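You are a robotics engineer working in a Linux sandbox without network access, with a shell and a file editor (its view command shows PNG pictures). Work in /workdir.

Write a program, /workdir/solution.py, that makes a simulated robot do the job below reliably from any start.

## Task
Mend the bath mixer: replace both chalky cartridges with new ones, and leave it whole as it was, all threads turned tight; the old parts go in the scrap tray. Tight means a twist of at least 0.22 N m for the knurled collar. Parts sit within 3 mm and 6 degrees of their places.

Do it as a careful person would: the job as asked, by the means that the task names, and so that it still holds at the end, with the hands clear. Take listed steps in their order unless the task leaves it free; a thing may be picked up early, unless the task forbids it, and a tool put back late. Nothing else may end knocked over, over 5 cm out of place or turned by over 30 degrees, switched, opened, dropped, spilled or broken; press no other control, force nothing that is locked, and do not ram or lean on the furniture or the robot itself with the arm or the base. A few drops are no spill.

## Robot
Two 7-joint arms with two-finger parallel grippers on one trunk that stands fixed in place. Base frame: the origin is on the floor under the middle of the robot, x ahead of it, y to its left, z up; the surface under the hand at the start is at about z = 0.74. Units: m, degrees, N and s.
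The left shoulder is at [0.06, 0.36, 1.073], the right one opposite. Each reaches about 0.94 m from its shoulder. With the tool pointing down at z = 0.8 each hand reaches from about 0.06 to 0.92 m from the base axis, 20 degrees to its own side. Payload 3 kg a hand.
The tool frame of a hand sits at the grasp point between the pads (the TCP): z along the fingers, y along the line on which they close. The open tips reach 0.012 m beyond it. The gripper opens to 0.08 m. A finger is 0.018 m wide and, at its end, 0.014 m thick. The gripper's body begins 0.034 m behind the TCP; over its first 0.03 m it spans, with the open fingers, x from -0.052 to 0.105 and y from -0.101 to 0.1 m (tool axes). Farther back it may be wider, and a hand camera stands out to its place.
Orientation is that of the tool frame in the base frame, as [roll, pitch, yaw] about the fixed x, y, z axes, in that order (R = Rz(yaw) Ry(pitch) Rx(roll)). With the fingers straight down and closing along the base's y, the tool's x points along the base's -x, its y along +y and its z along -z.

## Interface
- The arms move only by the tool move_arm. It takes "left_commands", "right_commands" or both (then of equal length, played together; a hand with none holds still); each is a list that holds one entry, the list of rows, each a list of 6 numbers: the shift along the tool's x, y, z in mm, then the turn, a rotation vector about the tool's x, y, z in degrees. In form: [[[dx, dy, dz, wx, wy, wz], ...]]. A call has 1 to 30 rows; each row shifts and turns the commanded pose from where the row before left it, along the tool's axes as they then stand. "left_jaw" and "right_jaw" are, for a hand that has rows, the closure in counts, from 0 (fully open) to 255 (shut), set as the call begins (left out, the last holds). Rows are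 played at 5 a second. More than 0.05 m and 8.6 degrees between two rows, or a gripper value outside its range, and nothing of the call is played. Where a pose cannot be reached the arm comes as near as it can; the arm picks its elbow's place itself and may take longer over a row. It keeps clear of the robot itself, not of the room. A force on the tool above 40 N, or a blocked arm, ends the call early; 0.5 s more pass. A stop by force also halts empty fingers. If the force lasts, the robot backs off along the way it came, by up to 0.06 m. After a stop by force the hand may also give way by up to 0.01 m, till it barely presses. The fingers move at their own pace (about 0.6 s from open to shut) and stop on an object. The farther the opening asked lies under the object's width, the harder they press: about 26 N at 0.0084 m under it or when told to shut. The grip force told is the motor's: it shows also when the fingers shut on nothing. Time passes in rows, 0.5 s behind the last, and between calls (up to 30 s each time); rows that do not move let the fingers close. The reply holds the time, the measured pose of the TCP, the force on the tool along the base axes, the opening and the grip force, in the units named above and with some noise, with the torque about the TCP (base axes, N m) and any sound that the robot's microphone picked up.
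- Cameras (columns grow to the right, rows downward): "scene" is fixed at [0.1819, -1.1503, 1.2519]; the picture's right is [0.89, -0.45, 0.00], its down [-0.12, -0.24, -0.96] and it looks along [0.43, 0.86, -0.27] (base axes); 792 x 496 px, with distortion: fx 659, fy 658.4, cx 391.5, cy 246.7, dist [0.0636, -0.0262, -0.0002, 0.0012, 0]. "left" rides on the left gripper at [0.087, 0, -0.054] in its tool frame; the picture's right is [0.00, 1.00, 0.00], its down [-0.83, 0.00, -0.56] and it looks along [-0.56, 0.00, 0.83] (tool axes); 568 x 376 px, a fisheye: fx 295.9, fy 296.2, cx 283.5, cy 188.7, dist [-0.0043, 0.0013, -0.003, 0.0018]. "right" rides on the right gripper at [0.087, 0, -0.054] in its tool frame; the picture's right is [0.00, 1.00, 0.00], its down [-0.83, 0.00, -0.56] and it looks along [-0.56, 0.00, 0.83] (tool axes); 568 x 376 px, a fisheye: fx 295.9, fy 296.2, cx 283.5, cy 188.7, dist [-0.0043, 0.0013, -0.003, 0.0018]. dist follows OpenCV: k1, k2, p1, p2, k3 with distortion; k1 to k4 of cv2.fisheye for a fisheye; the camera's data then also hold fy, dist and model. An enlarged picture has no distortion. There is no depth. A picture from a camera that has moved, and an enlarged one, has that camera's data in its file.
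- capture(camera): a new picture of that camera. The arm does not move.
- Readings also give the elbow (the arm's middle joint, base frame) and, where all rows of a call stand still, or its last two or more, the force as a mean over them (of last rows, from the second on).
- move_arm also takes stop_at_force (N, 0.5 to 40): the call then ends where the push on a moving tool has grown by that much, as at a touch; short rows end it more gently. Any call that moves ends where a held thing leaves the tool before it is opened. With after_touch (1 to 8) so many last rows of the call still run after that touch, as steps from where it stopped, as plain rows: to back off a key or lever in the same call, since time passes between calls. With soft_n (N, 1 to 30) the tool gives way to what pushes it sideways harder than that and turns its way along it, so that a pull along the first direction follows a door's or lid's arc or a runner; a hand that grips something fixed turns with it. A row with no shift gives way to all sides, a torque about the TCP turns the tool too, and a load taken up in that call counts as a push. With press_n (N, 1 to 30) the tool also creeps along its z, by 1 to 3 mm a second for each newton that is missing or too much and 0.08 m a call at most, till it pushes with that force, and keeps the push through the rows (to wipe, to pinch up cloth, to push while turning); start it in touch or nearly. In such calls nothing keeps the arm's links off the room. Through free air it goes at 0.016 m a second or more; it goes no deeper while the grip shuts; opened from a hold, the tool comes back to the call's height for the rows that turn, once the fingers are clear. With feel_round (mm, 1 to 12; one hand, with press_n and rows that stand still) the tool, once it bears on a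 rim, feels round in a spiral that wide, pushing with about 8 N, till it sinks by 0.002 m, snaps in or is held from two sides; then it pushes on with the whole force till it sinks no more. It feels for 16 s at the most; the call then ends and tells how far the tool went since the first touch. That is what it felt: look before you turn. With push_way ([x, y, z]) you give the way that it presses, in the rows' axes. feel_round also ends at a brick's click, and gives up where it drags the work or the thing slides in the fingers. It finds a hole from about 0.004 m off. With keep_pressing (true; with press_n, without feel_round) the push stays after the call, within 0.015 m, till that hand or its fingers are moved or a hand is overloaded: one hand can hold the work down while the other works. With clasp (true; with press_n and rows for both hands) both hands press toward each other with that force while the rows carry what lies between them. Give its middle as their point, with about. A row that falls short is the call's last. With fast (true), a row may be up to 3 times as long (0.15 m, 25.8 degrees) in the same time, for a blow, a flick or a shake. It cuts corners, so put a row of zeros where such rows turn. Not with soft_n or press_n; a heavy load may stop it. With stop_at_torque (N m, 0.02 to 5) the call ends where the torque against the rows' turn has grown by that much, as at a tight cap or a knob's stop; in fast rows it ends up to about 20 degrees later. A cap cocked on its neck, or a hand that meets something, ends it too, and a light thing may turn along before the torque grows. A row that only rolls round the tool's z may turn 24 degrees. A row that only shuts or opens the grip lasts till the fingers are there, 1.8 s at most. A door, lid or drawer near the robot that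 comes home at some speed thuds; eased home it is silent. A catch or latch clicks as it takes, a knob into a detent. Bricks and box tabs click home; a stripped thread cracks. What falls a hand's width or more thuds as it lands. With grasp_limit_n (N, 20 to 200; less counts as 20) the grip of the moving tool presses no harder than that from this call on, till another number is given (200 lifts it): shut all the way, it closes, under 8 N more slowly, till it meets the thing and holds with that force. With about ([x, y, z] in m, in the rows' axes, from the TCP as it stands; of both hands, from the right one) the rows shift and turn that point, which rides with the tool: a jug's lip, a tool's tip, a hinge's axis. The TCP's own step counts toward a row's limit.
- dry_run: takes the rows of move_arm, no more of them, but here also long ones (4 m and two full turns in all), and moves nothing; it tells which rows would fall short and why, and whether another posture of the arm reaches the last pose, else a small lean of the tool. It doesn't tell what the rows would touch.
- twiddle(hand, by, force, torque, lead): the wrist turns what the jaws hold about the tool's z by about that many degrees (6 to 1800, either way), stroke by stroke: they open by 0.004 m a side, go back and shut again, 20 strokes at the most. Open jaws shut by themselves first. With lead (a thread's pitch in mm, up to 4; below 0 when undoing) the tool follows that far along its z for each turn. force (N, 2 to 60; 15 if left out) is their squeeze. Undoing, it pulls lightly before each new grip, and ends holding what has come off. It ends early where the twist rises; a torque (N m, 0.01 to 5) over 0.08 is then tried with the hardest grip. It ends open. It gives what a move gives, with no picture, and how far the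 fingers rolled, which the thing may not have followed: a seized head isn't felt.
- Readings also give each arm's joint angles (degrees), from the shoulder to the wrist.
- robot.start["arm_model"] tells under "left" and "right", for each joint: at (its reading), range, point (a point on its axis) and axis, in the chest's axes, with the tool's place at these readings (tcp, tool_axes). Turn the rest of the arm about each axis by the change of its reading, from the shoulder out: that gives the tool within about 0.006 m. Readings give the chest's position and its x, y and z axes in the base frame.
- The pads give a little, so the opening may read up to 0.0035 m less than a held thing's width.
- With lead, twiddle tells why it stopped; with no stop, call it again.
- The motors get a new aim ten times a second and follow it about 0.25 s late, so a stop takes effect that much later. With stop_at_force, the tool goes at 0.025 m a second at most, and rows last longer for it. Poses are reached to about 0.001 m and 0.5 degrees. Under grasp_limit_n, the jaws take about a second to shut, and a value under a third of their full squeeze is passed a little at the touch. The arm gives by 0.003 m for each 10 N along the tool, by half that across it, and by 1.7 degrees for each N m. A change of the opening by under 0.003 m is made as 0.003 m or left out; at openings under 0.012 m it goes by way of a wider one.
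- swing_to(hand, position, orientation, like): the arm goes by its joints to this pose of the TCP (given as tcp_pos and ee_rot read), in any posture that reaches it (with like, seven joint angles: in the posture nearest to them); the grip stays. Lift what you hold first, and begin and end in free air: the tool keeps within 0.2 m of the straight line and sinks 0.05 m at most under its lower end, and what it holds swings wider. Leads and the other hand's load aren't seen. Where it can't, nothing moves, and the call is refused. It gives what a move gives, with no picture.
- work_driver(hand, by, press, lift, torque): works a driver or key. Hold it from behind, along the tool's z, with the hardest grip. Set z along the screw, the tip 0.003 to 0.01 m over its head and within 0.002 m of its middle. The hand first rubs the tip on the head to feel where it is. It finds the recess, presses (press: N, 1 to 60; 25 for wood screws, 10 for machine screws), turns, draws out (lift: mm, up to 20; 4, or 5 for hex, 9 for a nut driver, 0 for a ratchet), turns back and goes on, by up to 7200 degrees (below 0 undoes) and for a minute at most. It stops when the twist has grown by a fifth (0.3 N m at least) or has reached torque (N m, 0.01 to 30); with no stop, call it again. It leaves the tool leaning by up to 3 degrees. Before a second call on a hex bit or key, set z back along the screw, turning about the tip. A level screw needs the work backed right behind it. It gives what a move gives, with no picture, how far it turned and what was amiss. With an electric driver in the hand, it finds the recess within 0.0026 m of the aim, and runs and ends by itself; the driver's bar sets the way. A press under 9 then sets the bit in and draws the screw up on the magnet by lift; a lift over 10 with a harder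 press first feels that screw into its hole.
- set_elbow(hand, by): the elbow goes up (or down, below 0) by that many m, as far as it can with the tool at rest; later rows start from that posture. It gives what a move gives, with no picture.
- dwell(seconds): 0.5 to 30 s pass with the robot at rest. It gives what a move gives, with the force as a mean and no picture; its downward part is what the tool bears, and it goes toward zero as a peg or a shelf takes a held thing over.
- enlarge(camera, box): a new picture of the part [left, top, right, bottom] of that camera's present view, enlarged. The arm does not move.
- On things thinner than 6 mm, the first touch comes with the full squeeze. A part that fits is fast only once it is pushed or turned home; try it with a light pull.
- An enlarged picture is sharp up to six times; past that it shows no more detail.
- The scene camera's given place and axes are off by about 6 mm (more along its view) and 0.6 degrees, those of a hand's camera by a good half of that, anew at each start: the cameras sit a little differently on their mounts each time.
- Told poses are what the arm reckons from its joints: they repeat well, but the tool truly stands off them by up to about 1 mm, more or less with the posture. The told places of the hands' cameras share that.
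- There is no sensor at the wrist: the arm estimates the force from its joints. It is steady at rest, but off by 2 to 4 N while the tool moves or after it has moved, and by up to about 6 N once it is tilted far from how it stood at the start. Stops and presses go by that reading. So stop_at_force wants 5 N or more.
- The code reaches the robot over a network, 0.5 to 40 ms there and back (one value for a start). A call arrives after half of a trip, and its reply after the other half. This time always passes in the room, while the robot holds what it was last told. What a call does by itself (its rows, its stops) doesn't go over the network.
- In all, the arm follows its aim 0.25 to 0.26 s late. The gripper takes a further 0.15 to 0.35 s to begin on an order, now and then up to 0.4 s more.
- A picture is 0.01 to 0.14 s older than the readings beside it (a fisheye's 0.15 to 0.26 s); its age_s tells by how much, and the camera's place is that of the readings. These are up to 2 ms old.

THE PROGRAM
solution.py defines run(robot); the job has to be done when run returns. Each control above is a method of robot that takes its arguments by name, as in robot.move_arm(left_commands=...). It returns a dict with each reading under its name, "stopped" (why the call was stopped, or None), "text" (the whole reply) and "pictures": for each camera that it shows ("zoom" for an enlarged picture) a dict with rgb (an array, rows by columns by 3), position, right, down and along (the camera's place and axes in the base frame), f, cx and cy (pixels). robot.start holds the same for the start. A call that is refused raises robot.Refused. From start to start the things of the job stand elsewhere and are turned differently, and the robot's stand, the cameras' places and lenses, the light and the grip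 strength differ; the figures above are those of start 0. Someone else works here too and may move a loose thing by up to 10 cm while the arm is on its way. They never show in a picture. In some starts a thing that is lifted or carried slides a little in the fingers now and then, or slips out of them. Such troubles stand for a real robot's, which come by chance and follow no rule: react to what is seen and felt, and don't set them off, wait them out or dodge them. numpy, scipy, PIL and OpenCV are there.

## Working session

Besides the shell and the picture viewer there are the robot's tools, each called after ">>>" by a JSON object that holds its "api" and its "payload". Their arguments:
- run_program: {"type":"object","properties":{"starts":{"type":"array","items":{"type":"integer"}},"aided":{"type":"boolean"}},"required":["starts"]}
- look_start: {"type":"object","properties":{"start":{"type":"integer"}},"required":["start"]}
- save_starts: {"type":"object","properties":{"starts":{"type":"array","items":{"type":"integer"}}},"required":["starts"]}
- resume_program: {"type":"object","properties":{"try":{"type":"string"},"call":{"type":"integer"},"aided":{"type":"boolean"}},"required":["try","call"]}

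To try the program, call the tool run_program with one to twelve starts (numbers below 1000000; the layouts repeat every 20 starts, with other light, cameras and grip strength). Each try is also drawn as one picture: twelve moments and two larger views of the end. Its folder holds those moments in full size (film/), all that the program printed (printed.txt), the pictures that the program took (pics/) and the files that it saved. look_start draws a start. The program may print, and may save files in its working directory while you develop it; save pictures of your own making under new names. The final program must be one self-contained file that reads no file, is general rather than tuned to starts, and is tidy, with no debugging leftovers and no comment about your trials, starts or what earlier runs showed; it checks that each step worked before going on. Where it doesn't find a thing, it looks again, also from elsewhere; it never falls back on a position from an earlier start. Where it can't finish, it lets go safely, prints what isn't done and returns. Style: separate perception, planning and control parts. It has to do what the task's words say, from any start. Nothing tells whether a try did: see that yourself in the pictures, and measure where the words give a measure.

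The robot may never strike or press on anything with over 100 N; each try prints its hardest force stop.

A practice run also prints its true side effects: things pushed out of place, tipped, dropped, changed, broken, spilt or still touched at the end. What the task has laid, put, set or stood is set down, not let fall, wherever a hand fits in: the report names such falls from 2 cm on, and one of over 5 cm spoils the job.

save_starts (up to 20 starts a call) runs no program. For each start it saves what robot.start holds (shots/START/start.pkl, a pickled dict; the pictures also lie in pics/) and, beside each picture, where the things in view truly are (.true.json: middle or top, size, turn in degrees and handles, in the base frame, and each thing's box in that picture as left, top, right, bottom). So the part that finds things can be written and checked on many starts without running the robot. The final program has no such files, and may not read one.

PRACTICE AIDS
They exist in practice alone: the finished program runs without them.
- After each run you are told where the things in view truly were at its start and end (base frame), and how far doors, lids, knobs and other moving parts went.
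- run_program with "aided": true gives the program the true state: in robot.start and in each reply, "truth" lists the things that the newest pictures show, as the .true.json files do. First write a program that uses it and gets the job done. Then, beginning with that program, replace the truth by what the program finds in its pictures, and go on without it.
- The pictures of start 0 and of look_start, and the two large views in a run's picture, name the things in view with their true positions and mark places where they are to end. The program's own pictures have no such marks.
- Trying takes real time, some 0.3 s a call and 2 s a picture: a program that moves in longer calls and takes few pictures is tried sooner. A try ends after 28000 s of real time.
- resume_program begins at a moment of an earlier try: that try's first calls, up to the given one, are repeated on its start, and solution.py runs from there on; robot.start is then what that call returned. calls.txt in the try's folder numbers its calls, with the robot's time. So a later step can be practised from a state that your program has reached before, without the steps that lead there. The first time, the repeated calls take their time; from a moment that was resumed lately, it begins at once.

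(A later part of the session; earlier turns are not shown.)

View /workdir/tmp/a.png

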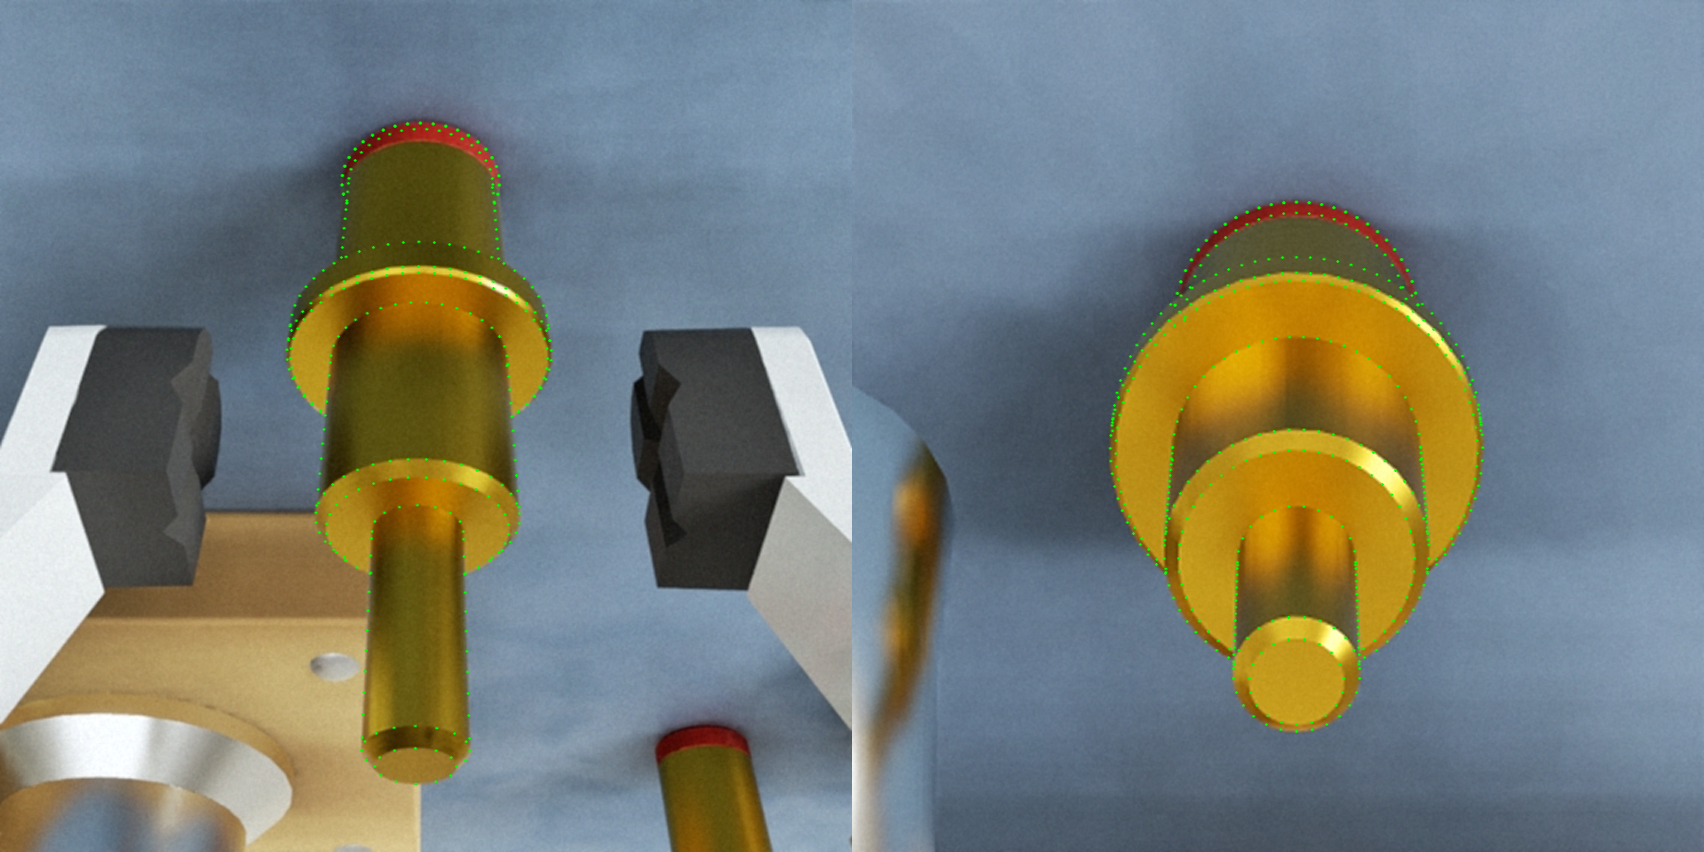

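```bash
cd /workdir && ls -R src dev && cat src/00_head.py src/10_geometry.py src/20_view.py
```

```text
dev:
devlib.py
fitdims.py
kin.py
lib0.py
mont.py

src:
00_head.py
10_geometry.py
20_view.py
"""Mend the bath mixer: swap both chalky cartridges for new ones.

Each hand serves the tap on its own side.  It takes off the handle and the collar and parks them on
the table, pulls the old cartridge for the scrap tray, and builds the tap up again round a new one.
What one hand cannot reach, the other passes to it by way of the table.

The file has five parts: geometry, perception, planning, control and the job itself.
Lengths are in metres unless a name or a comment says mm; angles are in degrees.
"""
import itertools
from dataclasses import dataclass, field

import cv2
import numpy as np
from scipy.optimize import least_squares
from scipy.spatial.transform import Rotation

MM = 0.001
UP = np.array([0.0, 0.0, 1.0])


class Trouble(Exception):
    """A step did not work out."""


# ======================================================================================================
# Geometry: poses, solids, and the shapes of the things
# ======================================================================================================

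def pose(position=(0, 0, 0), rotation=np.eye(3)):
    matrix = np.eye(4)
    matrix[:3, :3], matrix[:3, 3] = rotation, position
    return matrix


def turn(axis, degrees):
    return Rotation.from_euler(axis, degrees, degrees=True).as_matrix()


def apply(matrix, points):
    return np.asarray(points) @ matrix[:3, :3].T + matrix[:3, 3]


def inverse(matrix):
    return pose(-matrix[:3, :3].T @ matrix[:3, 3], matrix[:3, :3].T)


def shifted(matrix, offset):
    return pose(matrix[:3, 3] + offset, matrix[:3, :3])


def lifted(matrix, height):
    return shifted(matrix, UP * height)


def turned_about(matrix, rotation, centre):
    return pose(centre + rotation @ (matrix[:3, 3] - centre), rotation @ matrix[:3, :3])


def unit(vectors):
    return vectors / (np.linalg.norm(vectors, axis=-1, keepdims=True) + 1e-12)


def wrap(degrees, period=360.0):
    return (degrees + period / 2) % period - period / 2


def heading(vector):
    return float(np.degrees(np.arctan2(vector[1], vector[0])))


def angle_between(a, b):
    return float(np.degrees(np.arctan2(np.linalg.norm(np.cross(a, b)), np.dot(a, b))))


def level_distance(a, b):
    return float(np.linalg.norm(a[:2, 3] - b[:2, 3]))


class Lathe:
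    """A solid turned about its z axis.  Outside and bore are lists of (radius, height) in mm."""

    def __init__(self, outside, bore=(), place=np.eye(4), rims=None, flanks=True):
        self.outside = np.array(outside, float) * MM
        self.bore = np.array(bore, float).reshape(-1, 2) * MM
        self.place, self.flanks = place, flanks
        self.rims = np.vstack([self.outside, self.bore]) if rims is None else np.reshape(rims, (-1, 2)) * MM

    @staticmethod
    def _radius_at(profile, height):
        rising = profile[:, 1] + 1e-7 * np.arange(len(profile))
        return np.interp(height, rising, profile[:, 0], left=-1.0, right=-1.0)

    def contains(self, points, skin):
        local = apply(inverse(self.place), points)
        radius, height = np.hypot(local[..., 0], local[..., 1]), local[..., 2]
        inside = np.ones(radius.shape, bool)
        for level in (height - skin, height + skin):
            inside &= radius < self._radius_at(self.outside, level) - skin
            if len(self.bore):
                inside &= radius > self._radius_at(self.bore, level) + skin
        return inside

    def distance(self, points):
        """Distance to the stack of cylinders that encloses the solid."""
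        local = apply(inverse(self.place), points)
        radius, height = np.hypot(local[..., 0], local[..., 1]), local[..., 2]
        nearest = np.full(radius.shape, np.inf)
        for (r0, h0), (r1, h1) in zip(self.outside, self.outside[1:]):
            if h1 > h0:
                across, along = radius - max(r0, r1), np.maximum(h0 - height, height - h1)
                outside = np.hypot(np.maximum(across, 0), np.maximum(along, 0))
                nearest = np.minimum(nearest, outside + np.minimum(np.maximum(across, along), 0))
        return nearest

    def edges(self, eye, spacing):
        """Points and tangents along the rims, and along the flanks as seen from the eye."""
        points, tangents = [np.zeros((0, 3))], [np.zeros((0, 3))]
        for radius, height in self.rims:
            angles = np.linspace(0, 2 * np.pi, max(8, int(2 * np.pi * radius / spacing)), endpoint=False)
            points.append(np.c_[radius * np.cos(angles), radius * np.sin(angles), np.full(len(angles), height)])
            tangents.append(np.c_[-np.sin(angles), np.cos(angles), np.zeros(len(angles))])
        eye = apply(inverse(self.place), eye)
        for (r0, h0), (r1, h1) in zip(self.outside, self.outside[1:]):
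            if not self.flanks or h1 - h0 < 2 * MM:
                continue
            grazing = (r0 + (r1 - r0) / (h1 - h0) * (eye[2] - h0)) / (np.hypot(eye[0], eye[1]) + 1e-9)
            if abs(grazing) >= 1:
                continue
            count = max(1, int((h1 - h0) / spacing))
            share = ((np.arange(count) + 0.5) / count)[:, None]
            for side in (1, -1):
                angle = np.arctan2(eye[1], eye[0]) + side * np.arccos(grazing)
                low, high = (np.array([r * np.cos(angle), r * np.sin(angle), h]) for r, h in ((r0, h0), (r1, h1)))
                points.append(low + share * (high - low))
                tangents.append(np.tile(unit(high - low), (count, 1)))
        return apply(self.place, np.vstack(points)), np.vstack(tangents) @ self.place[:3, :3].T

    def skin(self, spacing):
        """Points on the outside."""
        rings = []
        for start, end in zip(self.outside, self.outside[1:]):
            for radius, height in np.linspace(start, end, 2 + int(np.linalg.norm(end - start) / spacing)):
                angles = np.linspace(0, 2 * np.pi, max(8, int(2 * np.pi * radius / spacing)), endpoint=False)
                rings.append(np.c_[radius * np.cos(angles), radius * np.sin(angles), np.full(len(angles), height)])
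        return apply(self.place, np.unique(np.vstack(rings), axis=0))


class Box:
    """A box between two corners, given in mm, with its upright edges rounded by `corner` mm."""

    def __init__(self, low, high, place=np.eye(4), corner=0.0):
        low, high = np.array(low) * MM, np.array(high) * MM
        self.half, self.corner = (high - low) / 2, corner * MM
        self.place = place @ pose((low + high) / 2)

    def distance(self, points):
        gap = np.abs(apply(inverse(self.place), points)) - self.half + [self.corner, self.corner, 0]
        across = (np.hypot(np.maximum(gap[..., 0], 0), np.maximum(gap[..., 1], 0))
                  + np.minimum(np.maximum(gap[..., 0], gap[..., 1]), 0) - self.corner)
        along = gap[..., 2]
        return np.hypot(np.maximum(across, 0), np.maximum(along, 0)) + np.minimum(np.maximum(across, along), 0)

    def contains(self, points, skin):
        return self.distance(points) < -skin

    def edges(self, eye, spacing):
        """Points and tangents along the straight edges of the top and the bottom."""
        points, tangents = [], []
        for along, side, level in itertools.product((0, 1), (-1, 1), (-1, 1)):
            length = self.half[along] - self.corner
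            line = np.tile(self.half * [side, side, level], (max(2, int(2 * length / spacing)), 1))
            line[:, along] = np.linspace(-length, length, len(line) + 2)[1:-1]
            points.append(line)
            tangents.append(np.tile(np.eye(3)[along], (len(line), 1)))
        return apply(self.place, np.vstack(points)), np.vstack(tangents) @ self.place[:3, :3].T

    def skin(self, spacing):
        axes = [np.linspace(-half, half, 2 + int(2 * half / spacing)) for half in self.half]
        grid = np.stack(np.meshgrid(*axes), -1).reshape(-1, 3)
        return apply(self.place, grid[np.isclose(np.abs(grid), self.half).any(axis=1)])


@dataclass
class Body:
    """Solids at a pose."""
    solids: tuple
    place: np.ndarray

    def contains(self, points, skin):
        local = apply(inverse(self.place), points)
        return np.any([solid.contains(local, skin) for solid in self.solids], axis=0)

    def distance(self, points):
        local = apply(inverse(self.place), points)
        return np.min([solid.distance(local) for solid in self.solids], axis=0)

    def skin(self, spacing):
        return apply(self.place, np.vstack([solid.skin(spacing) for solid in self.solids]))

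    def edges(self, eye, spacing):
        found = [solid.edges(apply(inverse(self.place), eye), spacing) for solid in self.solids]
        points, tangents = (np.vstack(part) for part in zip(*found))
        return apply(self.place, points), tangents @ self.place[:3, :3].T


# ======================================================================================================
# Perception: pictures, and shapes fitted to their edges
# ======================================================================================================

class View:
    """A picture and its camera.  `mount` turns the camera's told pose into its true one."""

    def __init__(self, picture, mount=np.eye(4)):
        self.rgb = np.ascontiguousarray(picture["rgb"][..., :3])
        axes = np.array([picture["right"], picture["down"], picture["along"]], float).T
        self.told = pose(picture["position"], Rotation.from_matrix(axes).as_matrix())
        self.place = self.told @ mount
        self.focal = np.array([picture["f"], picture.get("fy", picture["f"])], float)
        self.centre = np.array([picture["cx"], picture["cy"]], float)
        self.fisheye = np.array(picture["dist"], float) if picture.get("model") == "fisheye" else None
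        self.size = np.array(self.rgb.shape[1::-1])
        self._slopes, self._maps = None, {}

    @property
    def eye(self):
        return self.place[:3, 3]

    def project(self, points, camera=None):
        local = apply(inverse(self.place if camera is None else camera), points)
        if self.fisheye is None:
            return local[..., :2] / np.maximum(local[..., 2:], 1e-6) * self.focal + self.centre
        radius = np.hypot(local[..., :1], local[..., 1:2]) + 1e-12
        angle = np.arctan2(radius, local[..., 2:])
        angle = angle * np.polyval([*self.fisheye[::-1], 1.0], np.minimum(angle, 1.3) ** 2)
        return local[..., :2] * (angle / radius) * self.focal + self.centre

    def rays(self, pixels):
        flat = (np.asarray(pixels, float) - self.centre) / self.focal
        if self.fisheye is None:
            return unit(np.concatenate([flat, np.ones_like(flat[..., :1])], -1)) @ self.place[:3, :3].T
        bent = angle = np.linalg.norm(flat, axis=-1, keepdims=True)
        for _ in range(4):
            angle = bent / np.polyval([*self.fisheye[::-1], 1.0], angle ** 2)
        return np.concatenate([unit(flat) * np.sin(angle), np.cos(angle)], -1) @ self.place[:3, :3].T

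    def on_level(self, pixels, height):
        """Where the pixels' rays meet the level plane at that height."""
        rays = self.rays(pixels)
        return self.eye + rays * ((height - self.eye[2]) / np.minimum(rays[..., 2:], -1e-3))

    def shows(self, pixels, margin=2):
        return ((pixels >= margin) & (pixels <= self.size - 1 - margin)).all(axis=-1)

    def pixel_size(self, point):
        """How many metres one pixel spans at that point."""
        return float(np.linalg.norm(point - self.eye) / self.focal[0])

    def sample(self, image, pixels):
        grid = np.asarray(pixels, np.float32).reshape(len(pixels), -1, 2)
        values = cv2.remap(image, grid, None, cv2.INTER_LINEAR, borderMode=cv2.BORDER_REPLICATE)
        return values.reshape(np.shape(pixels)[:-1] + image.shape[2:])

    @property
    def slopes(self):
        """The picture's slopes along x and y, colour by colour, relative to its brightness."""
        if self._slopes is None:
            smooth = cv2.GaussianBlur(self.rgb.astype(np.float32), (0, 0), 0.7 if self.fisheye is not None else 1.0)
            smooth *= 150.0 / max(float(np.percentile(smooth, 60)), 40.0)
            self._slopes = [cv2.Sobel(smooth, cv2.CV_32F, *order, scale=0.125) for order in ((1, 0), (0, 1))]
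        return self._slopes

    def slope_across(self, pixels, normals):
        """The strength of an edge at these pixels that runs square to the normals."""
        along_x, along_y = (self.sample(slope, pixels) for slope in self.slopes)
        across = np.linalg.norm(along_x * normals[..., :1] + along_y * normals[..., 1:], axis=-1)
        lengthwise = np.linalg.norm(along_y * normals[..., :1] - along_x * normals[..., 1:], axis=-1)
        return np.maximum(across - lengthwise, 0)

    def edge_maps(self, slack):
        """For each direction of the normal, how well an edge shows within `slack` pixels (0 to 1)."""
        if slack not in self._maps:
            if slack == 0:
                along_x, along_y = self.slopes
                xx, xy, yy = ((a * b).sum(axis=-1) for a, b in ((along_x, along_x), (along_x, along_y), (along_y, along_y)))
                angles = np.arange(EDGE_DIRECTIONS) * np.pi / EDGE_DIRECTIONS
                across = np.sqrt(np.maximum([c * c * xx + 2 * c * s * xy + s * s * yy
                                             for c, s in zip(np.cos(angles), np.sin(angles))], 0))
                strength = np.maximum(across - np.roll(across, EDGE_DIRECTIONS // 2, axis=0), 0)
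                self._maps[0] = saturate(strength).astype(np.float32)
            else:
                disc = cv2.getStructuringElement(cv2.MORPH_ELLIPSE, (2 * slack + 1, 2 * slack + 1))
                self._maps[slack] = np.array([cv2.GaussianBlur(cv2.dilate(layer, disc), (0, 0), 0.5 * slack)
                                              for layer in self.edge_maps(0)])
        return self._maps[slack]


EDGE_DIRECTIONS = 8
FAINT_EDGE = 4.0       # the slope, in grey levels a pixel, that counts as half an edge


def saturate(strength):
    return strength ** 2 / (strength ** 2 + FAINT_EDGE ** 2)


def unhidden(points, eye, body, blockers):
    """Which of the points on the body the eye can see."""
    sights = unit(eye - points)[:, None]
    seen = ~body.contains(points[:, None] + sights * np.geomspace(0.5 * MM, 70 * MM, 28)[:, None], 0.1 * MM).any(axis=1)
    reach = np.linalg.norm(eye - points, axis=1)[:, None, None]
    steps = np.minimum(np.r_[0.3, 1, np.arange(2, 40, 2), np.arange(40, 200, 5)][:, None] * MM, reach - 0.03)
    for blocker in blockers:
        seen[seen] = ~blocker.contains((points[:, None] + sights * steps)[seen], 0.0).any(axis=1)
    return seen


class Outline:
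    """The edges of a body that a view ought to show, as short pieces."""

    def __init__(self, view, body, blockers=(), spacing=6.0):
        self.view, self.place = view, body.place
        size = view.pixel_size(body.place[:3, 3])
        points, tangents = body.edges(view.eye, max(spacing * size, 0.8 * MM))
        framed = view.shows(view.project(points))
        self.framed = framed.mean()
        points, tangents = points[framed], tangents[framed]
        seen = unhidden(points, view.eye, body, blockers)
        points, tangents = points[seen], tangents[seen]
        self.local = apply(inverse(body.place), points)
        self.pixels = view.project(points)
        self.normals = unit(view.project(points + 0.05 * MM * tangents) - self.pixels) @ [[0, 1], [-1, 0]]

    def scores(self, places, slack, most=160):
        """How well the picture bears out the outline with the body at each of these nearby poses."""
        if not len(self.local):
            return np.zeros(len(places))
        pick = np.linspace(0, len(self.local) - 1, min(most, len(self.local))).astype(int)
        angles = np.arctan2(self.normals[pick, 1], self.normals[pick, 0])
        layers = np.round(angles / np.pi * EDGE_DIRECTIONS).astype(int) % EDGE_DIRECTIONS
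        points = self.local[pick] @ places[:, :3, :3].transpose(0, 2, 1) + places[:, None, :3, 3]
        pixels = np.round(self.view.project(points)).astype(int)
        columns, rows = np.clip(pixels, 0, self.view.size - 1).transpose(2, 0, 1)
        return (self.view.edge_maps(slack)[layers, rows, columns] * self.view.shows(pixels)).mean(axis=1)

    def matches(self, spread):
        """For each piece, how far along its normal the likeliest edge lies, and how much it counts."""
        offsets = np.arange(-np.ceil(3 * spread + 1), np.ceil(3 * spread + 1) + 0.25, 0.5)
        if not len(self.local):
            return np.zeros(0), np.zeros(0)
        normals = self.normals[:, None]
        line = self.pixels[:, None] + offsets[:, None] * normals
        sideways = normals @ [[0, 1], [-1, 0]]
        strength = np.mean([self.view.slope_across(line + step * sideways, normals) for step in (-1.5, 0, 1.5)], axis=0)
        before, peak, after = strength[:, :-2], strength[:, 1:-1], strength[:, 2:]
        exact = offsets[1:-1] + 0.25 * np.clip((after - before) / np.maximum(2 * peak - before - after, 1e-6), -1, 1)
        merit = (peak >= before) * (peak > after) * saturate(peak) * np.exp(-0.5 * (exact / spread) ** 2)
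        best = np.arange(len(merit)), (merit * peak ** 0.3).argmax(axis=1)
        return exact[best], merit[best]

    def support(self):
        """The share of the outline that the picture shows."""
        return float(self.matches(1.2)[1].sum() / (len(self.local) + 5))


def adjust(outlines_for, pixels_for, start, prior, doubt, spreads):
    """Least-squares fit of parameters to the edges in one or more pictures.

    outlines_for(parameters) gives the outlines, pixels_for(parameters, outlines) where their pieces
    then fall.  The parameters are held to `prior` with the standard deviations `doubt`.
    """
    parameters, doubt = np.array(start, float), np.array(doubt, float)
    for spread in spreads:
        outlines = outlines_for(parameters)
        offsets, weights = (np.concatenate(part) for part in zip(*(outline.matches(spread) for outline in outlines)))
        normals = np.vstack([outline.normals for outline in outlines])
        now = pixels_for(parameters, outlines)
        slopes = np.array([((pixels_for(parameters + 1e-3 * step, outlines) - now) * normals).sum(axis=1) / 1e-3
                           for step in np.diag(doubt)]).T
        weights = weights / max(spread, 2.0) ** 2
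        normal_matrix = slopes.T @ (slopes * weights[:, None]) + np.eye(len(doubt))
        pull = slopes.T @ (weights * offsets) - (parameters - prior) / doubt
        parameters = parameters + np.linalg.solve(normal_matrix, pull) * doubt
    return parameters
```

```bash
cd /workdir && cat dev/lib0.py dev/kin.py dev/devlib.py dev/fitdims.py dev/mont.py; cat shots/3/pics/000_scene.true.json | head -150
```

```text
import numpy as np, time
from scipy.spatial.transform import Rotation as Rot
def rpy(a): return Rot.from_euler('xyz',a,degrees=True).as_matrix()
def down(yaw=0,tilt=0,side=0):
    # yaw 0: camera toward the robot.  tilt>0: fingers lean away from the camera side
    return Rot.from_euler('z',yaw,degrees=True).as_matrix()@rpy([180,0,180])@Rot.from_euler('yx',[-tilt,side],degrees=True).as_matrix()
class Arm:
    def __init__(s,robot,side):
        s.r=robot;s.side=side;s.read(robot.start);s.cp=s.p.copy();s.cR=s.R.copy()
    def read(s,rep):
        s.rep=rep;s.p=np.array(rep[s.side+'_tcp_pos']);s.R=rpy(rep[s.side+'_ee_rot'])
        s.F=np.array(rep[s.side+'_ft_force']);s.T=np.array(rep[s.side+'_wrist_torque']);s.w=rep[s.side+'_gripper_width']
    def sync(s): s.cp=s.p.copy();s.cR=s.R.copy()
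    def show(s,tag=''):
        r=s.rep
        extra=[l for l in r['text'].split('\n') if not l.startswith(("left_","right_","chest","t:")) and "joints allow" not in l]
        print(tag,'t',r['t'],'p',s.p,'err',((s.p-s.cp)*1000).round(1),'rot',r[s.side+'_ee_rot'],'F',s.F,'T',s.T,'w',s.w,'g',r[s.side+'_gripper_force'],'q',r[s.side+'_joint angles'],'stop',r['stopped'],extra,list(r.get('pictures',{})))
    def rows(s,rows,jaw=None,tag='',**kw):
        kw[s.side+'_commands']=[[list(map(float,r)) for r in rows]]
        if jaw is not None: kw[s.side+'_jaw']=int(jaw)
        t=time.time()
        rep=s.r.move_arm(**kw);s.read(rep)
        for r in rows:
            s.cp=s.cp+s.cR@np.array(r[:3])/1000;s.cR=s.cR@Rot.from_rotvec(r[3:],degrees=True).as_matrix()
        s.show(tag+' (%.1fs)'%(time.time()-t))
        if rep['stopped']: s.sync()
        return rep
    def go(s,p,R=None,step=0.04,jaw=None,tag='',hold=0,**kw):
        R=s.cR if R is None else R
        p=np.array(p,float)
        w=Rot.from_matrix(s.cR.T@R).as_rotvec(degrees=True)
        n=int(max(1,np.ceil(np.linalg.norm(p-s.cp)/step),np.ceil(np.linalg.norm(w)/8.4)))
        rows=[];Rc=s.cR.copy();d=(p-s.cp)/n
        for i in range(n):
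            rows.append(list(Rc.T@d*1000)+list(w/n));Rc=Rc@Rot.from_rotvec(w/n,degrees=True).as_matrix()
        rows+=[[0]*6]*hold
        for i in range(0,len(rows),30):
            rep=s.rows(rows[i:i+30],jaw,tag,**kw)
            if rep['stopped']: break
        return rep
    def jaw(s,j,n=4,**kw): return s.rows([[0]*6]*n,j,'jaw',**kw)
    def look(s,zoom=None):
        rep=s.r.capture(camera=s.side) if zoom is None else s.r.enlarge(camera=s.side,box=zoom)
        return rep
def truth(rep,name):
    return [t for t in rep.get('truth',[]) if t['name']==name]
def tr(robot,*names):
    rep=robot.capture(camera='scene')
    for n in names: print('  TRUE',n,[(t['centre'],t['yaw'],t['tilt']) for t in truth(rep,n) if 'centre' in t])
def fine(L,p,R=None,n=3,tol=0.0002):
    R=L.cR.copy() if R is None else R
    for i in range(n):
        e=np.array(p)-L.p; eR=R@L.R.T
        if np.linalg.norm(e)<tol and Rot.from_matrix(eR).magnitude()<0.003: break
        L.go(L.cp+e,eR@L.cR,tag='fine')
import numpy as np, pickle
from scipy.spatial.transform import Rotation as Rot
from scipy.optimize import least_squares
def fk(m,q):
    R=np.eye(3);t=np.zeros(3)
    for i in range(7):
        Ri=Rot.from_rotvec(np.array(m['axis'][i])*np.radians(q[i]-m['at'][i])).as_matrix()
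        p=np.array(m['point'][i])
        t=t+R@(p-Ri@p);R=R@Ri
    return R@np.array(m['tcp'])+t+[0,0,1.073], R@np.array(m['tool_axes']).T
def ik(m,p,R,q0=None):
    lo,hi=np.array(m['range']).T
    def f(q):
        a,b=fk(m,q)
        return np.r_[(a-p)*1000,Rot.from_matrix(b@R.T).as_rotvec()*300,(q-m['at'])*1e-3]
    r=least_squares(f,m['at'] if q0 is None else q0,bounds=(lo,hi))
    return r.x,np.linalg.norm(r.fun[:6])
if __name__=='__main__':
    d=pickle.load(open('../shots/0/start.pkl','rb'))
    m=d['arm_model']['left']
    for z in (0.76,0.83,0.92,1.0):
      for r in (0.7,0.75,0.78,0.8,0.81,0.82,0.83,0.84,0.85):
        R=Rot.from_euler('xyz',[180,0,180],degrees=True).as_matrix()
        q,e=ik(m,np.array([0.06+r,0.36,z]),R)
        print(z,r,q.round(0),round(e,2))
import sys,glob,pickle,json,os
sys.path.insert(0,'/workdir/dev')
from mont import mont
from PIL import Image
for _f in sorted(glob.glob('/workdir/src/*.py')):
    exec(compile(open(_f).read(),_f,'exec'),globals())
def loadpic(path):
    d=json.load(open(path[:-4]+'.json'));d['rgb']=np.array(Image.open(path).convert('RGB'));return d
def draw(view,pts,col=(0,255,0),im=None,scale=2):
    if im is None: im=cv2.resize(view.rgb,None,fx=scale,fy=scale,interpolation=cv2.INTER_CUBIC)
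    for u in (view.project(pts)+0.5)*scale-0.5:
        if np.abs(u).max()<1e4: cv2.circle(im,(int(round(u[0]*16)),int(round(u[1]*16))),12,col,-1,cv2.LINE_AA,4)
    return im
from devlib import *
def fitdims(pics,make,dims,ddoubt,spreads=(4,3,3,2,2,1.5,1.2,1,1,1),tilt=0.3,search=5):
    """pics: list of (view, position guess, yaw); each gets its own position and tilt"""
    names=list(dims);d0=np.array([dims[n] for n in names],float)
    n=len(pics)
    def place(k,x): return pose(np.array(pics[k][1])+x[:3]*MM,Rotation.from_rotvec([x[3],x[4],0],degrees=True).as_matrix()@turn('z',pics[k][2]))
    X=np.zeros((n,5))
    for k,(v,p,yaw) in enumerate(pics):
        for rng,step,slack in ((search,1.0,3),(1.2,0.3,0)):
            o=Outline(v,Body(make(dims,k),place(k,X[k])))
            g=np.arange(-rng,rng+1e-6,step);G=np.array(list(itertools.product(g,g,g)))
            P=np.tile(o.place,(len(G),1,1));P[:,:3,3]+=G*MM
            X[k,:3]+=G[o.scores(P,slack,400).argmax()]
    x=np.r_[d0,X.ravel()];prior=np.r_[d0,np.zeros(5*n)];doubt=np.r_[[ddoubt.get(a,1.0) for a in names],np.tile([4,4,4,tilt,tilt],n)]
    def bodies(x): return [Body(make(dict(zip(names,x[:len(names)])),k),place(k,x[len(names)+5*k:][:5])) for k in range(n)]
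    # nearest-curve residuals, so that the dimensions may change too
    from scipy.spatial import cKDTree
    for sp in spreads:
        B=bodies(x);O=[Outline(pics[k][0],B[k]) for k in range(n)]
        ids=[];ref=[]
        for k,o in enumerate(O):
            pts,_=B[k].edges(o.view.eye,0.15*MM);ref.append(pts)
        def pix(x):
            out=[]
            for k,(o,b) in enumerate(zip(O,bodies(x))):
                # move each piece with its solid's profile
                loc=o.local.copy()
                done=np.zeros(len(loc),bool)
                for s0,s1 in zip(B[k].solids,b.solids):
                    if not isinstance(s0,Lathe): continue
                    l=apply(inverse(s0.place),o.local);r=np.hypot(l[:,0],l[:,1]);h=l[:,2]
                    rh=np.c_[r,h];new=rh.copy();hit=np.zeros(len(r),bool)
                    for a,c in zip(s0.rims,s1.rims):
                        m=(np.linalg.norm(rh-a,axis=1)<1e-7)&~hit;new[m]=c;hit|=m
                    for i in range(len(s0.outside)-1):
                        a,c=s0.outside[i],s0.outside[i+1]
                        if c[1]-a[1]<1.9*MM: continue
                        t=(h-a[1])/(c[1]-a[1]);m=(t>0)&(t<1)&(np.abs(a[0]+t*(c[0]-a[0])-r)<1e-7)&~hit
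                        new[m]=s1.outside[i]+t[m,None]*(s1.outside[i+1]-s1.outside[i]);hit|=m
                    hit&=~done;done|=hit
                    l2=np.c_[l[:,:2]*(new[:,0]/np.maximum(r,1e-9))[:,None],new[:,1]]
                    loc[hit]=apply(s1.place,l2)[hit]
                out.append(o.view.project(apply(b.place,loc)))
            return np.vstack(out)
        x=adjust(lambda _:O,lambda x,_:pix(x),x,prior,doubt,[sp])
    B=bodies(x);O=[Outline(pics[k][0],B[k],spacing=8) for k in range(n)]
    print({a:round(float(b),2) for a,b in zip(names,x)})
    print(x[len(names):].reshape(n,5).round(2),[round(o.support(),2) for o in O])
    return [draw(o.view,apply(o.place,o.local),scale=1.5) for o in O]
import sys,glob
from PIL import Image, ImageDraw
def mont(fs,out='/workdir/tmp/a.png',cols=2,scale=1.0):
    ims=[Image.open(f).convert('RGB') if isinstance(f,str) else Image.fromarray(f) for f in fs]
    ims=[i.resize((int(i.width*scale),int(i.height*scale)),Image.LANCZOS) for i in ims]
    w=max(i.width for i in ims);h=max(i.height for i in ims)
    im=Image.new('RGB',(w*cols,h*((len(ims)+cols-1)//cols)))
    for k,i in enumerate(ims):
        if isinstance(fs[k],str): ImageDraw.Draw(i).text((3,3),fs[k].split('/')[-1],fill=(255,0,255))
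        im.paste(i,((k%cols)*w,(k//cols)*h))
    im.save(out)
if __name__=='__main__':
    mont(sys.argv[3:],cols=int(sys.argv[1]),scale=float(sys.argv[2]))
{"time_s": 0.0, "things": [{"name": "brass cartridge", "centre": [0.714, 0.154, 0.772], "size": [0.027, 0.027, 0.064], "yaw": 75.0, "tilt": 0, "foot_top_z": [0.74, 0.804], "box": [419, 255, 432, 295]}, {"name": "hot tap handle", "centre": [0.68, 0.045, 0.863], "size": [0.057, 0.057, 0.033], "yaw": -90.0, "tilt": 0, "foot_top_z": [0.846, 0.879], "box": [429, 230, 464, 256]}, {"name": "brass cartridge", "centre": [0.559, 0.096, 0.772], "size": [0.027, 0.027, 0.064], "yaw": -28.0, "tilt": 0, "foot_top_z": [0.74, 0.804], "box": [349, 282, 367, 325]}, {"name": "cold tap handle", "centre": [0.68, -0.105, 0.863], "size": [0.057, 0.057, 0.033], "yaw": -90.0, "tilt": 0, "foot_top_z": [0.846, 0.879], "box": [492, 260, 531, 289]}, {"name": "knurled collar", "centre": [0.68, 0.045, 0.821], "size": [0.04, 0.04, 0.019], "yaw": -90.0, "tilt": 0, "foot_top_z": [0.812, 0.831], "box": [431, 259, 460, 279]}, {"name": "knurled collar", "centre": [0.68, -0.105, 0.821], "size": [0.04, 0.04, 0.019], "yaw": -90.0, "tilt": 0, "foot_top_z": [0.812, 0.831], "box": [492, 292, 526, 316]}, {"name": "chalky cartridge", "centre": [0.68, 0.045, 0.832], "size": [0.027, 0.027, 0.064], "yaw": -90.0, "tilt": 0, "foot_top_z": [0.8, 0.864], "box": [440, 255, 452, 265]}, {"name": "chalky cartridge", "centre": [0.68, -0.105, 0.832], "size": [0.027, 0.027, 0.064], "yaw": -90.0, "tilt": 0, "foot_top_z": [0.8, 0.864], "box": [502, 288, 517, 300]}, {"name": "scrap tray", "top": [0.563, -0.213, 0.744], "size": [0.108, 0.118], "yaw": -70.0}, {"name": "scrap tray", "centre": [0.563, -0.213, 0.752], "size": [0.12, 0.13, 0.025], "yaw": -70.0, "tilt": 0, "foot_top_z":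 [0.74, 0.765], "box": [407, 368, 558, 470]}, {"name": "spares block", "centre": [0.69, 0.24, 0.749], "size": [0.11, 0.05, 0.018], "yaw": -90.0, "tilt": 0, "foot_top_z": [0.74, 0.758], "box": [364, 259, 417, 291]}]}
```

```bash
cd /workdir && mkdir -p tmp && python3 dev/mont.py 2 1.2 shots/3/pics/000_scene.png shots/3/pics/000_left.png shots/3/pics/000_right.png runs/002_start2/pics/005_zoom.png; ls runs runs/*/pics | head -150
```

```text
runs:
002_start2
003_start3
004_start3
005_start3
006_start3
007_start3
008_start3
009_start3
010_start12
010_start14
010_start15
010_start7

runs/002_start2/pics:
000_left.json
000_left.png
000_right.json
000_right.png
000_scene.json
000_scene.png
001_zoom.json
001_zoom.png
002_zoom.json
002_zoom.png
003_zoom.json
003_zoom.png
004_zoom.json
004_zoom.png
005_zoom.json
005_zoom.png
006_zoom.json
006_zoom.png
007_zoom.json
007_zoom.png

runs/003_start3/pics:
000_left.json
000_left.png
000_right.json
000_right.png
000_scene.json
000_scene.png
003_left.json
003_left.png
005_left.json
005_left.png
006_zoom.json
006_zoom.png
009_left.json
009_left.png
011_left.json
011_left.png
013_left.json
013_left.png
025_left.json
025_left.png
026_scene.json
026_scene.png

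runs/004_start3/pics:
027_scene.json
027_scene.png
035_left.json
035_left.png
036_zoom.json
036_zoom.png
040_left.json
040_left.png
041_zoom.json
041_zoom.png
043_left.json
043_left.png
046_left.json
046_left.png
047_zoom.json
047_zoom.png
048_scene.json
048_scene.png
051_scene.json
051_scene.png
052_left.json
052_left.png
055_scene.json
055_scene.png
056_left.json
056_left.png
059_scene.json
059_scene.png
060_left.json
060_left.png
063_scene.json
063_scene.png
064_left.json
064_left.png

runs/005_start3/pics:
066_left.json
066_left.png
068_zoom.json
068_zoom.png
075_zoom.json
075_zoom.png
081_zoom.json
081_zoom.png
088_zoom.json
088_zoom.png
095_zoom.json
095_zoom.png
096_scene.json
096_scene.png
102_left.json
102_left.png
104_zoom.json
104_zoom.png
107_zoom.json
107_zoom.png
108_scene.json
108_scene.png

runs/006_start3/pics:
110_scene.json
110_scene.png
114_zoom.json
114_zoom.png
117_zoom.json
117_zoom.png
119_zoom.json
119_zoom.png
125_zoom.json
125_zoom.png
126_scene.json
126_scene.png
147_scene.json
147_scene.png
148_zoom.json
148_zoom.png
152_zoom.json
152_zoom.png
163_zoom.json
163_zoom.png
164_scene.json
164_scene.png
166_zoom.json
166_zoom.png
167_scene.json
167_scene.png

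runs/007_start3/pics:
170_scene.json
```

View /workdir/tmp/a.png

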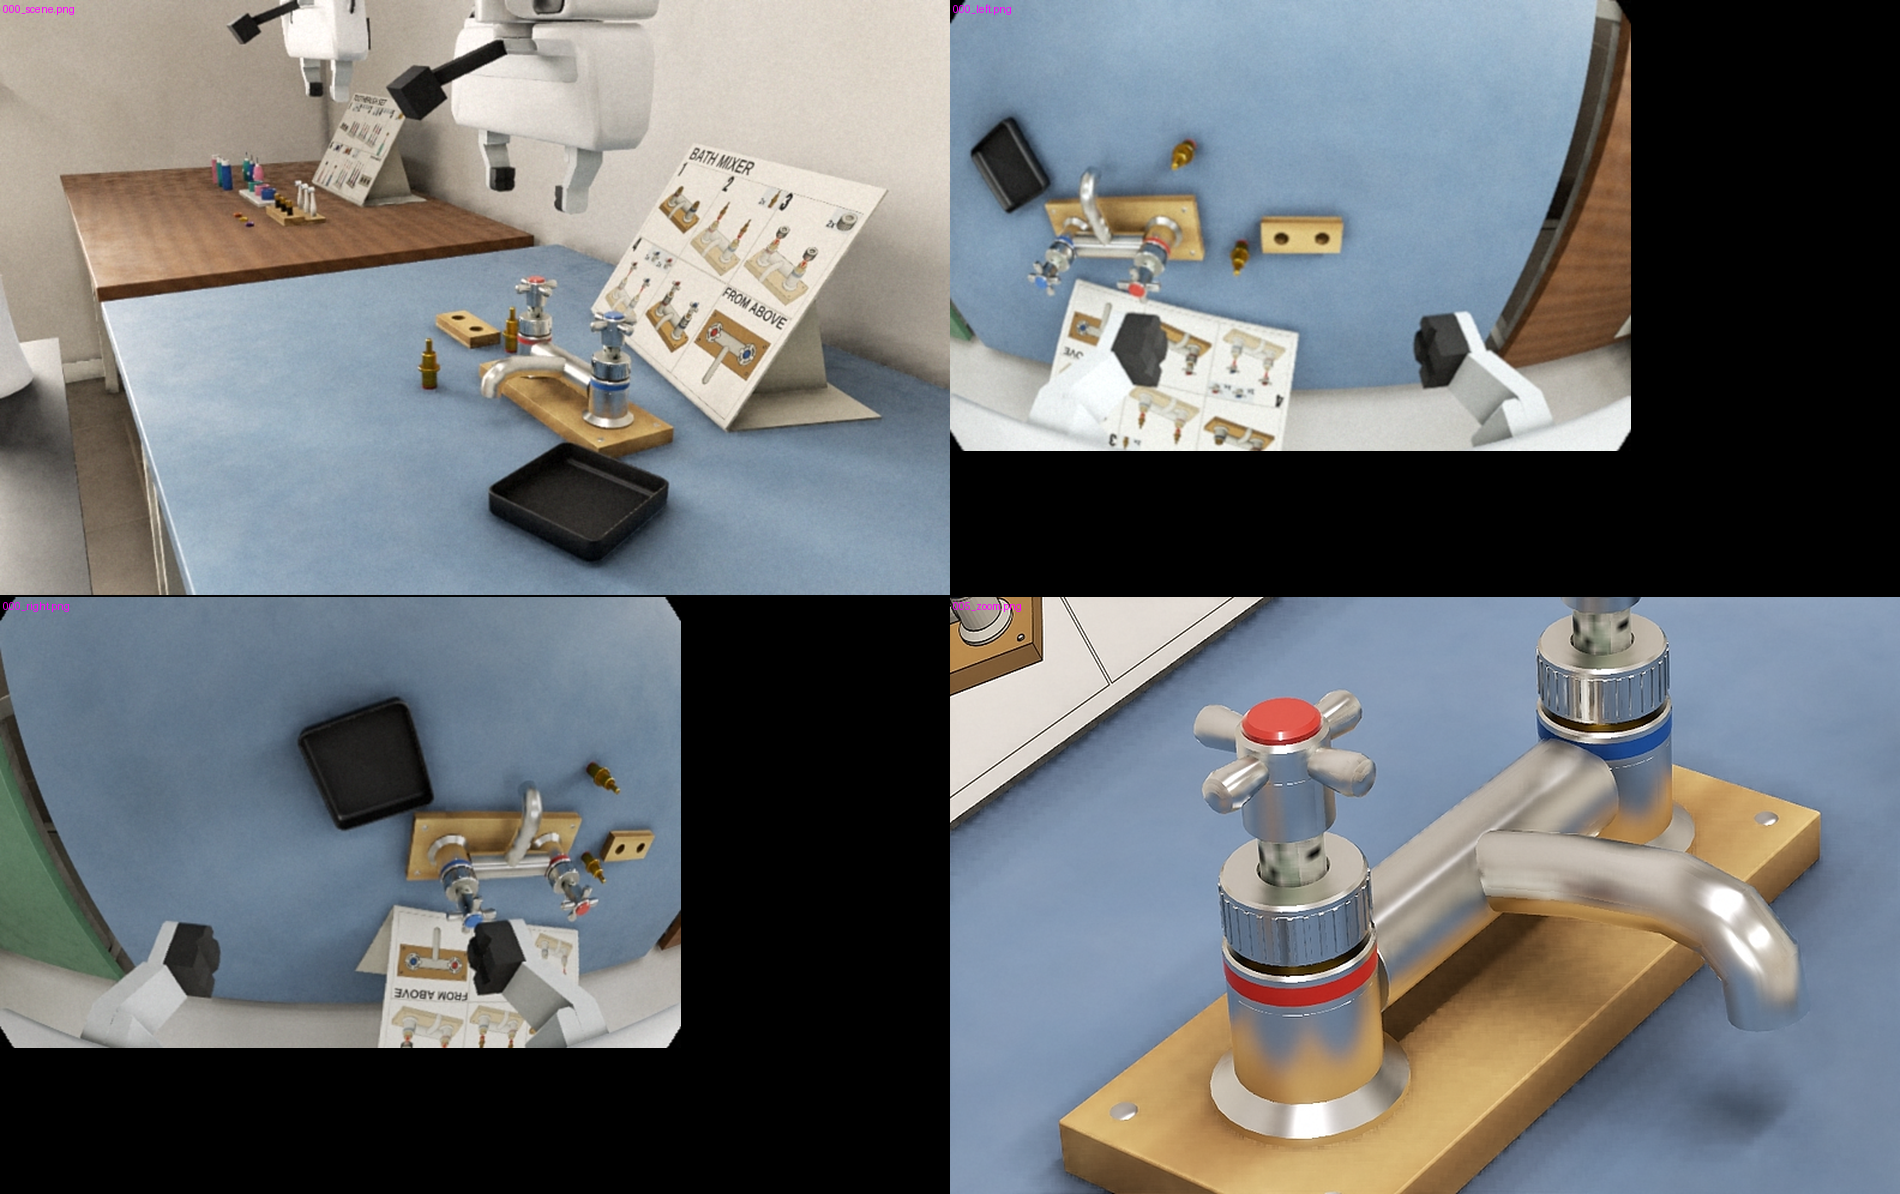

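```bash
cd /workdir && python3 dev/mont.py 3 1.1 runs/003_start3/pics/006_zoom.png runs/004_start3/pics/036_zoom.png runs/004_start3/pics/041_zoom.png runs/005_start3/pics/068_zoom.png runs/005_start3/pics/075_zoom.png runs/005_start3/pics/081_zoom.png runs/005_start3/pics/104_zoom.png runs/006_start3/pics/125_zoom.png runs/006_start3/pics/152_zoom.png
```

```text
(no output)
```

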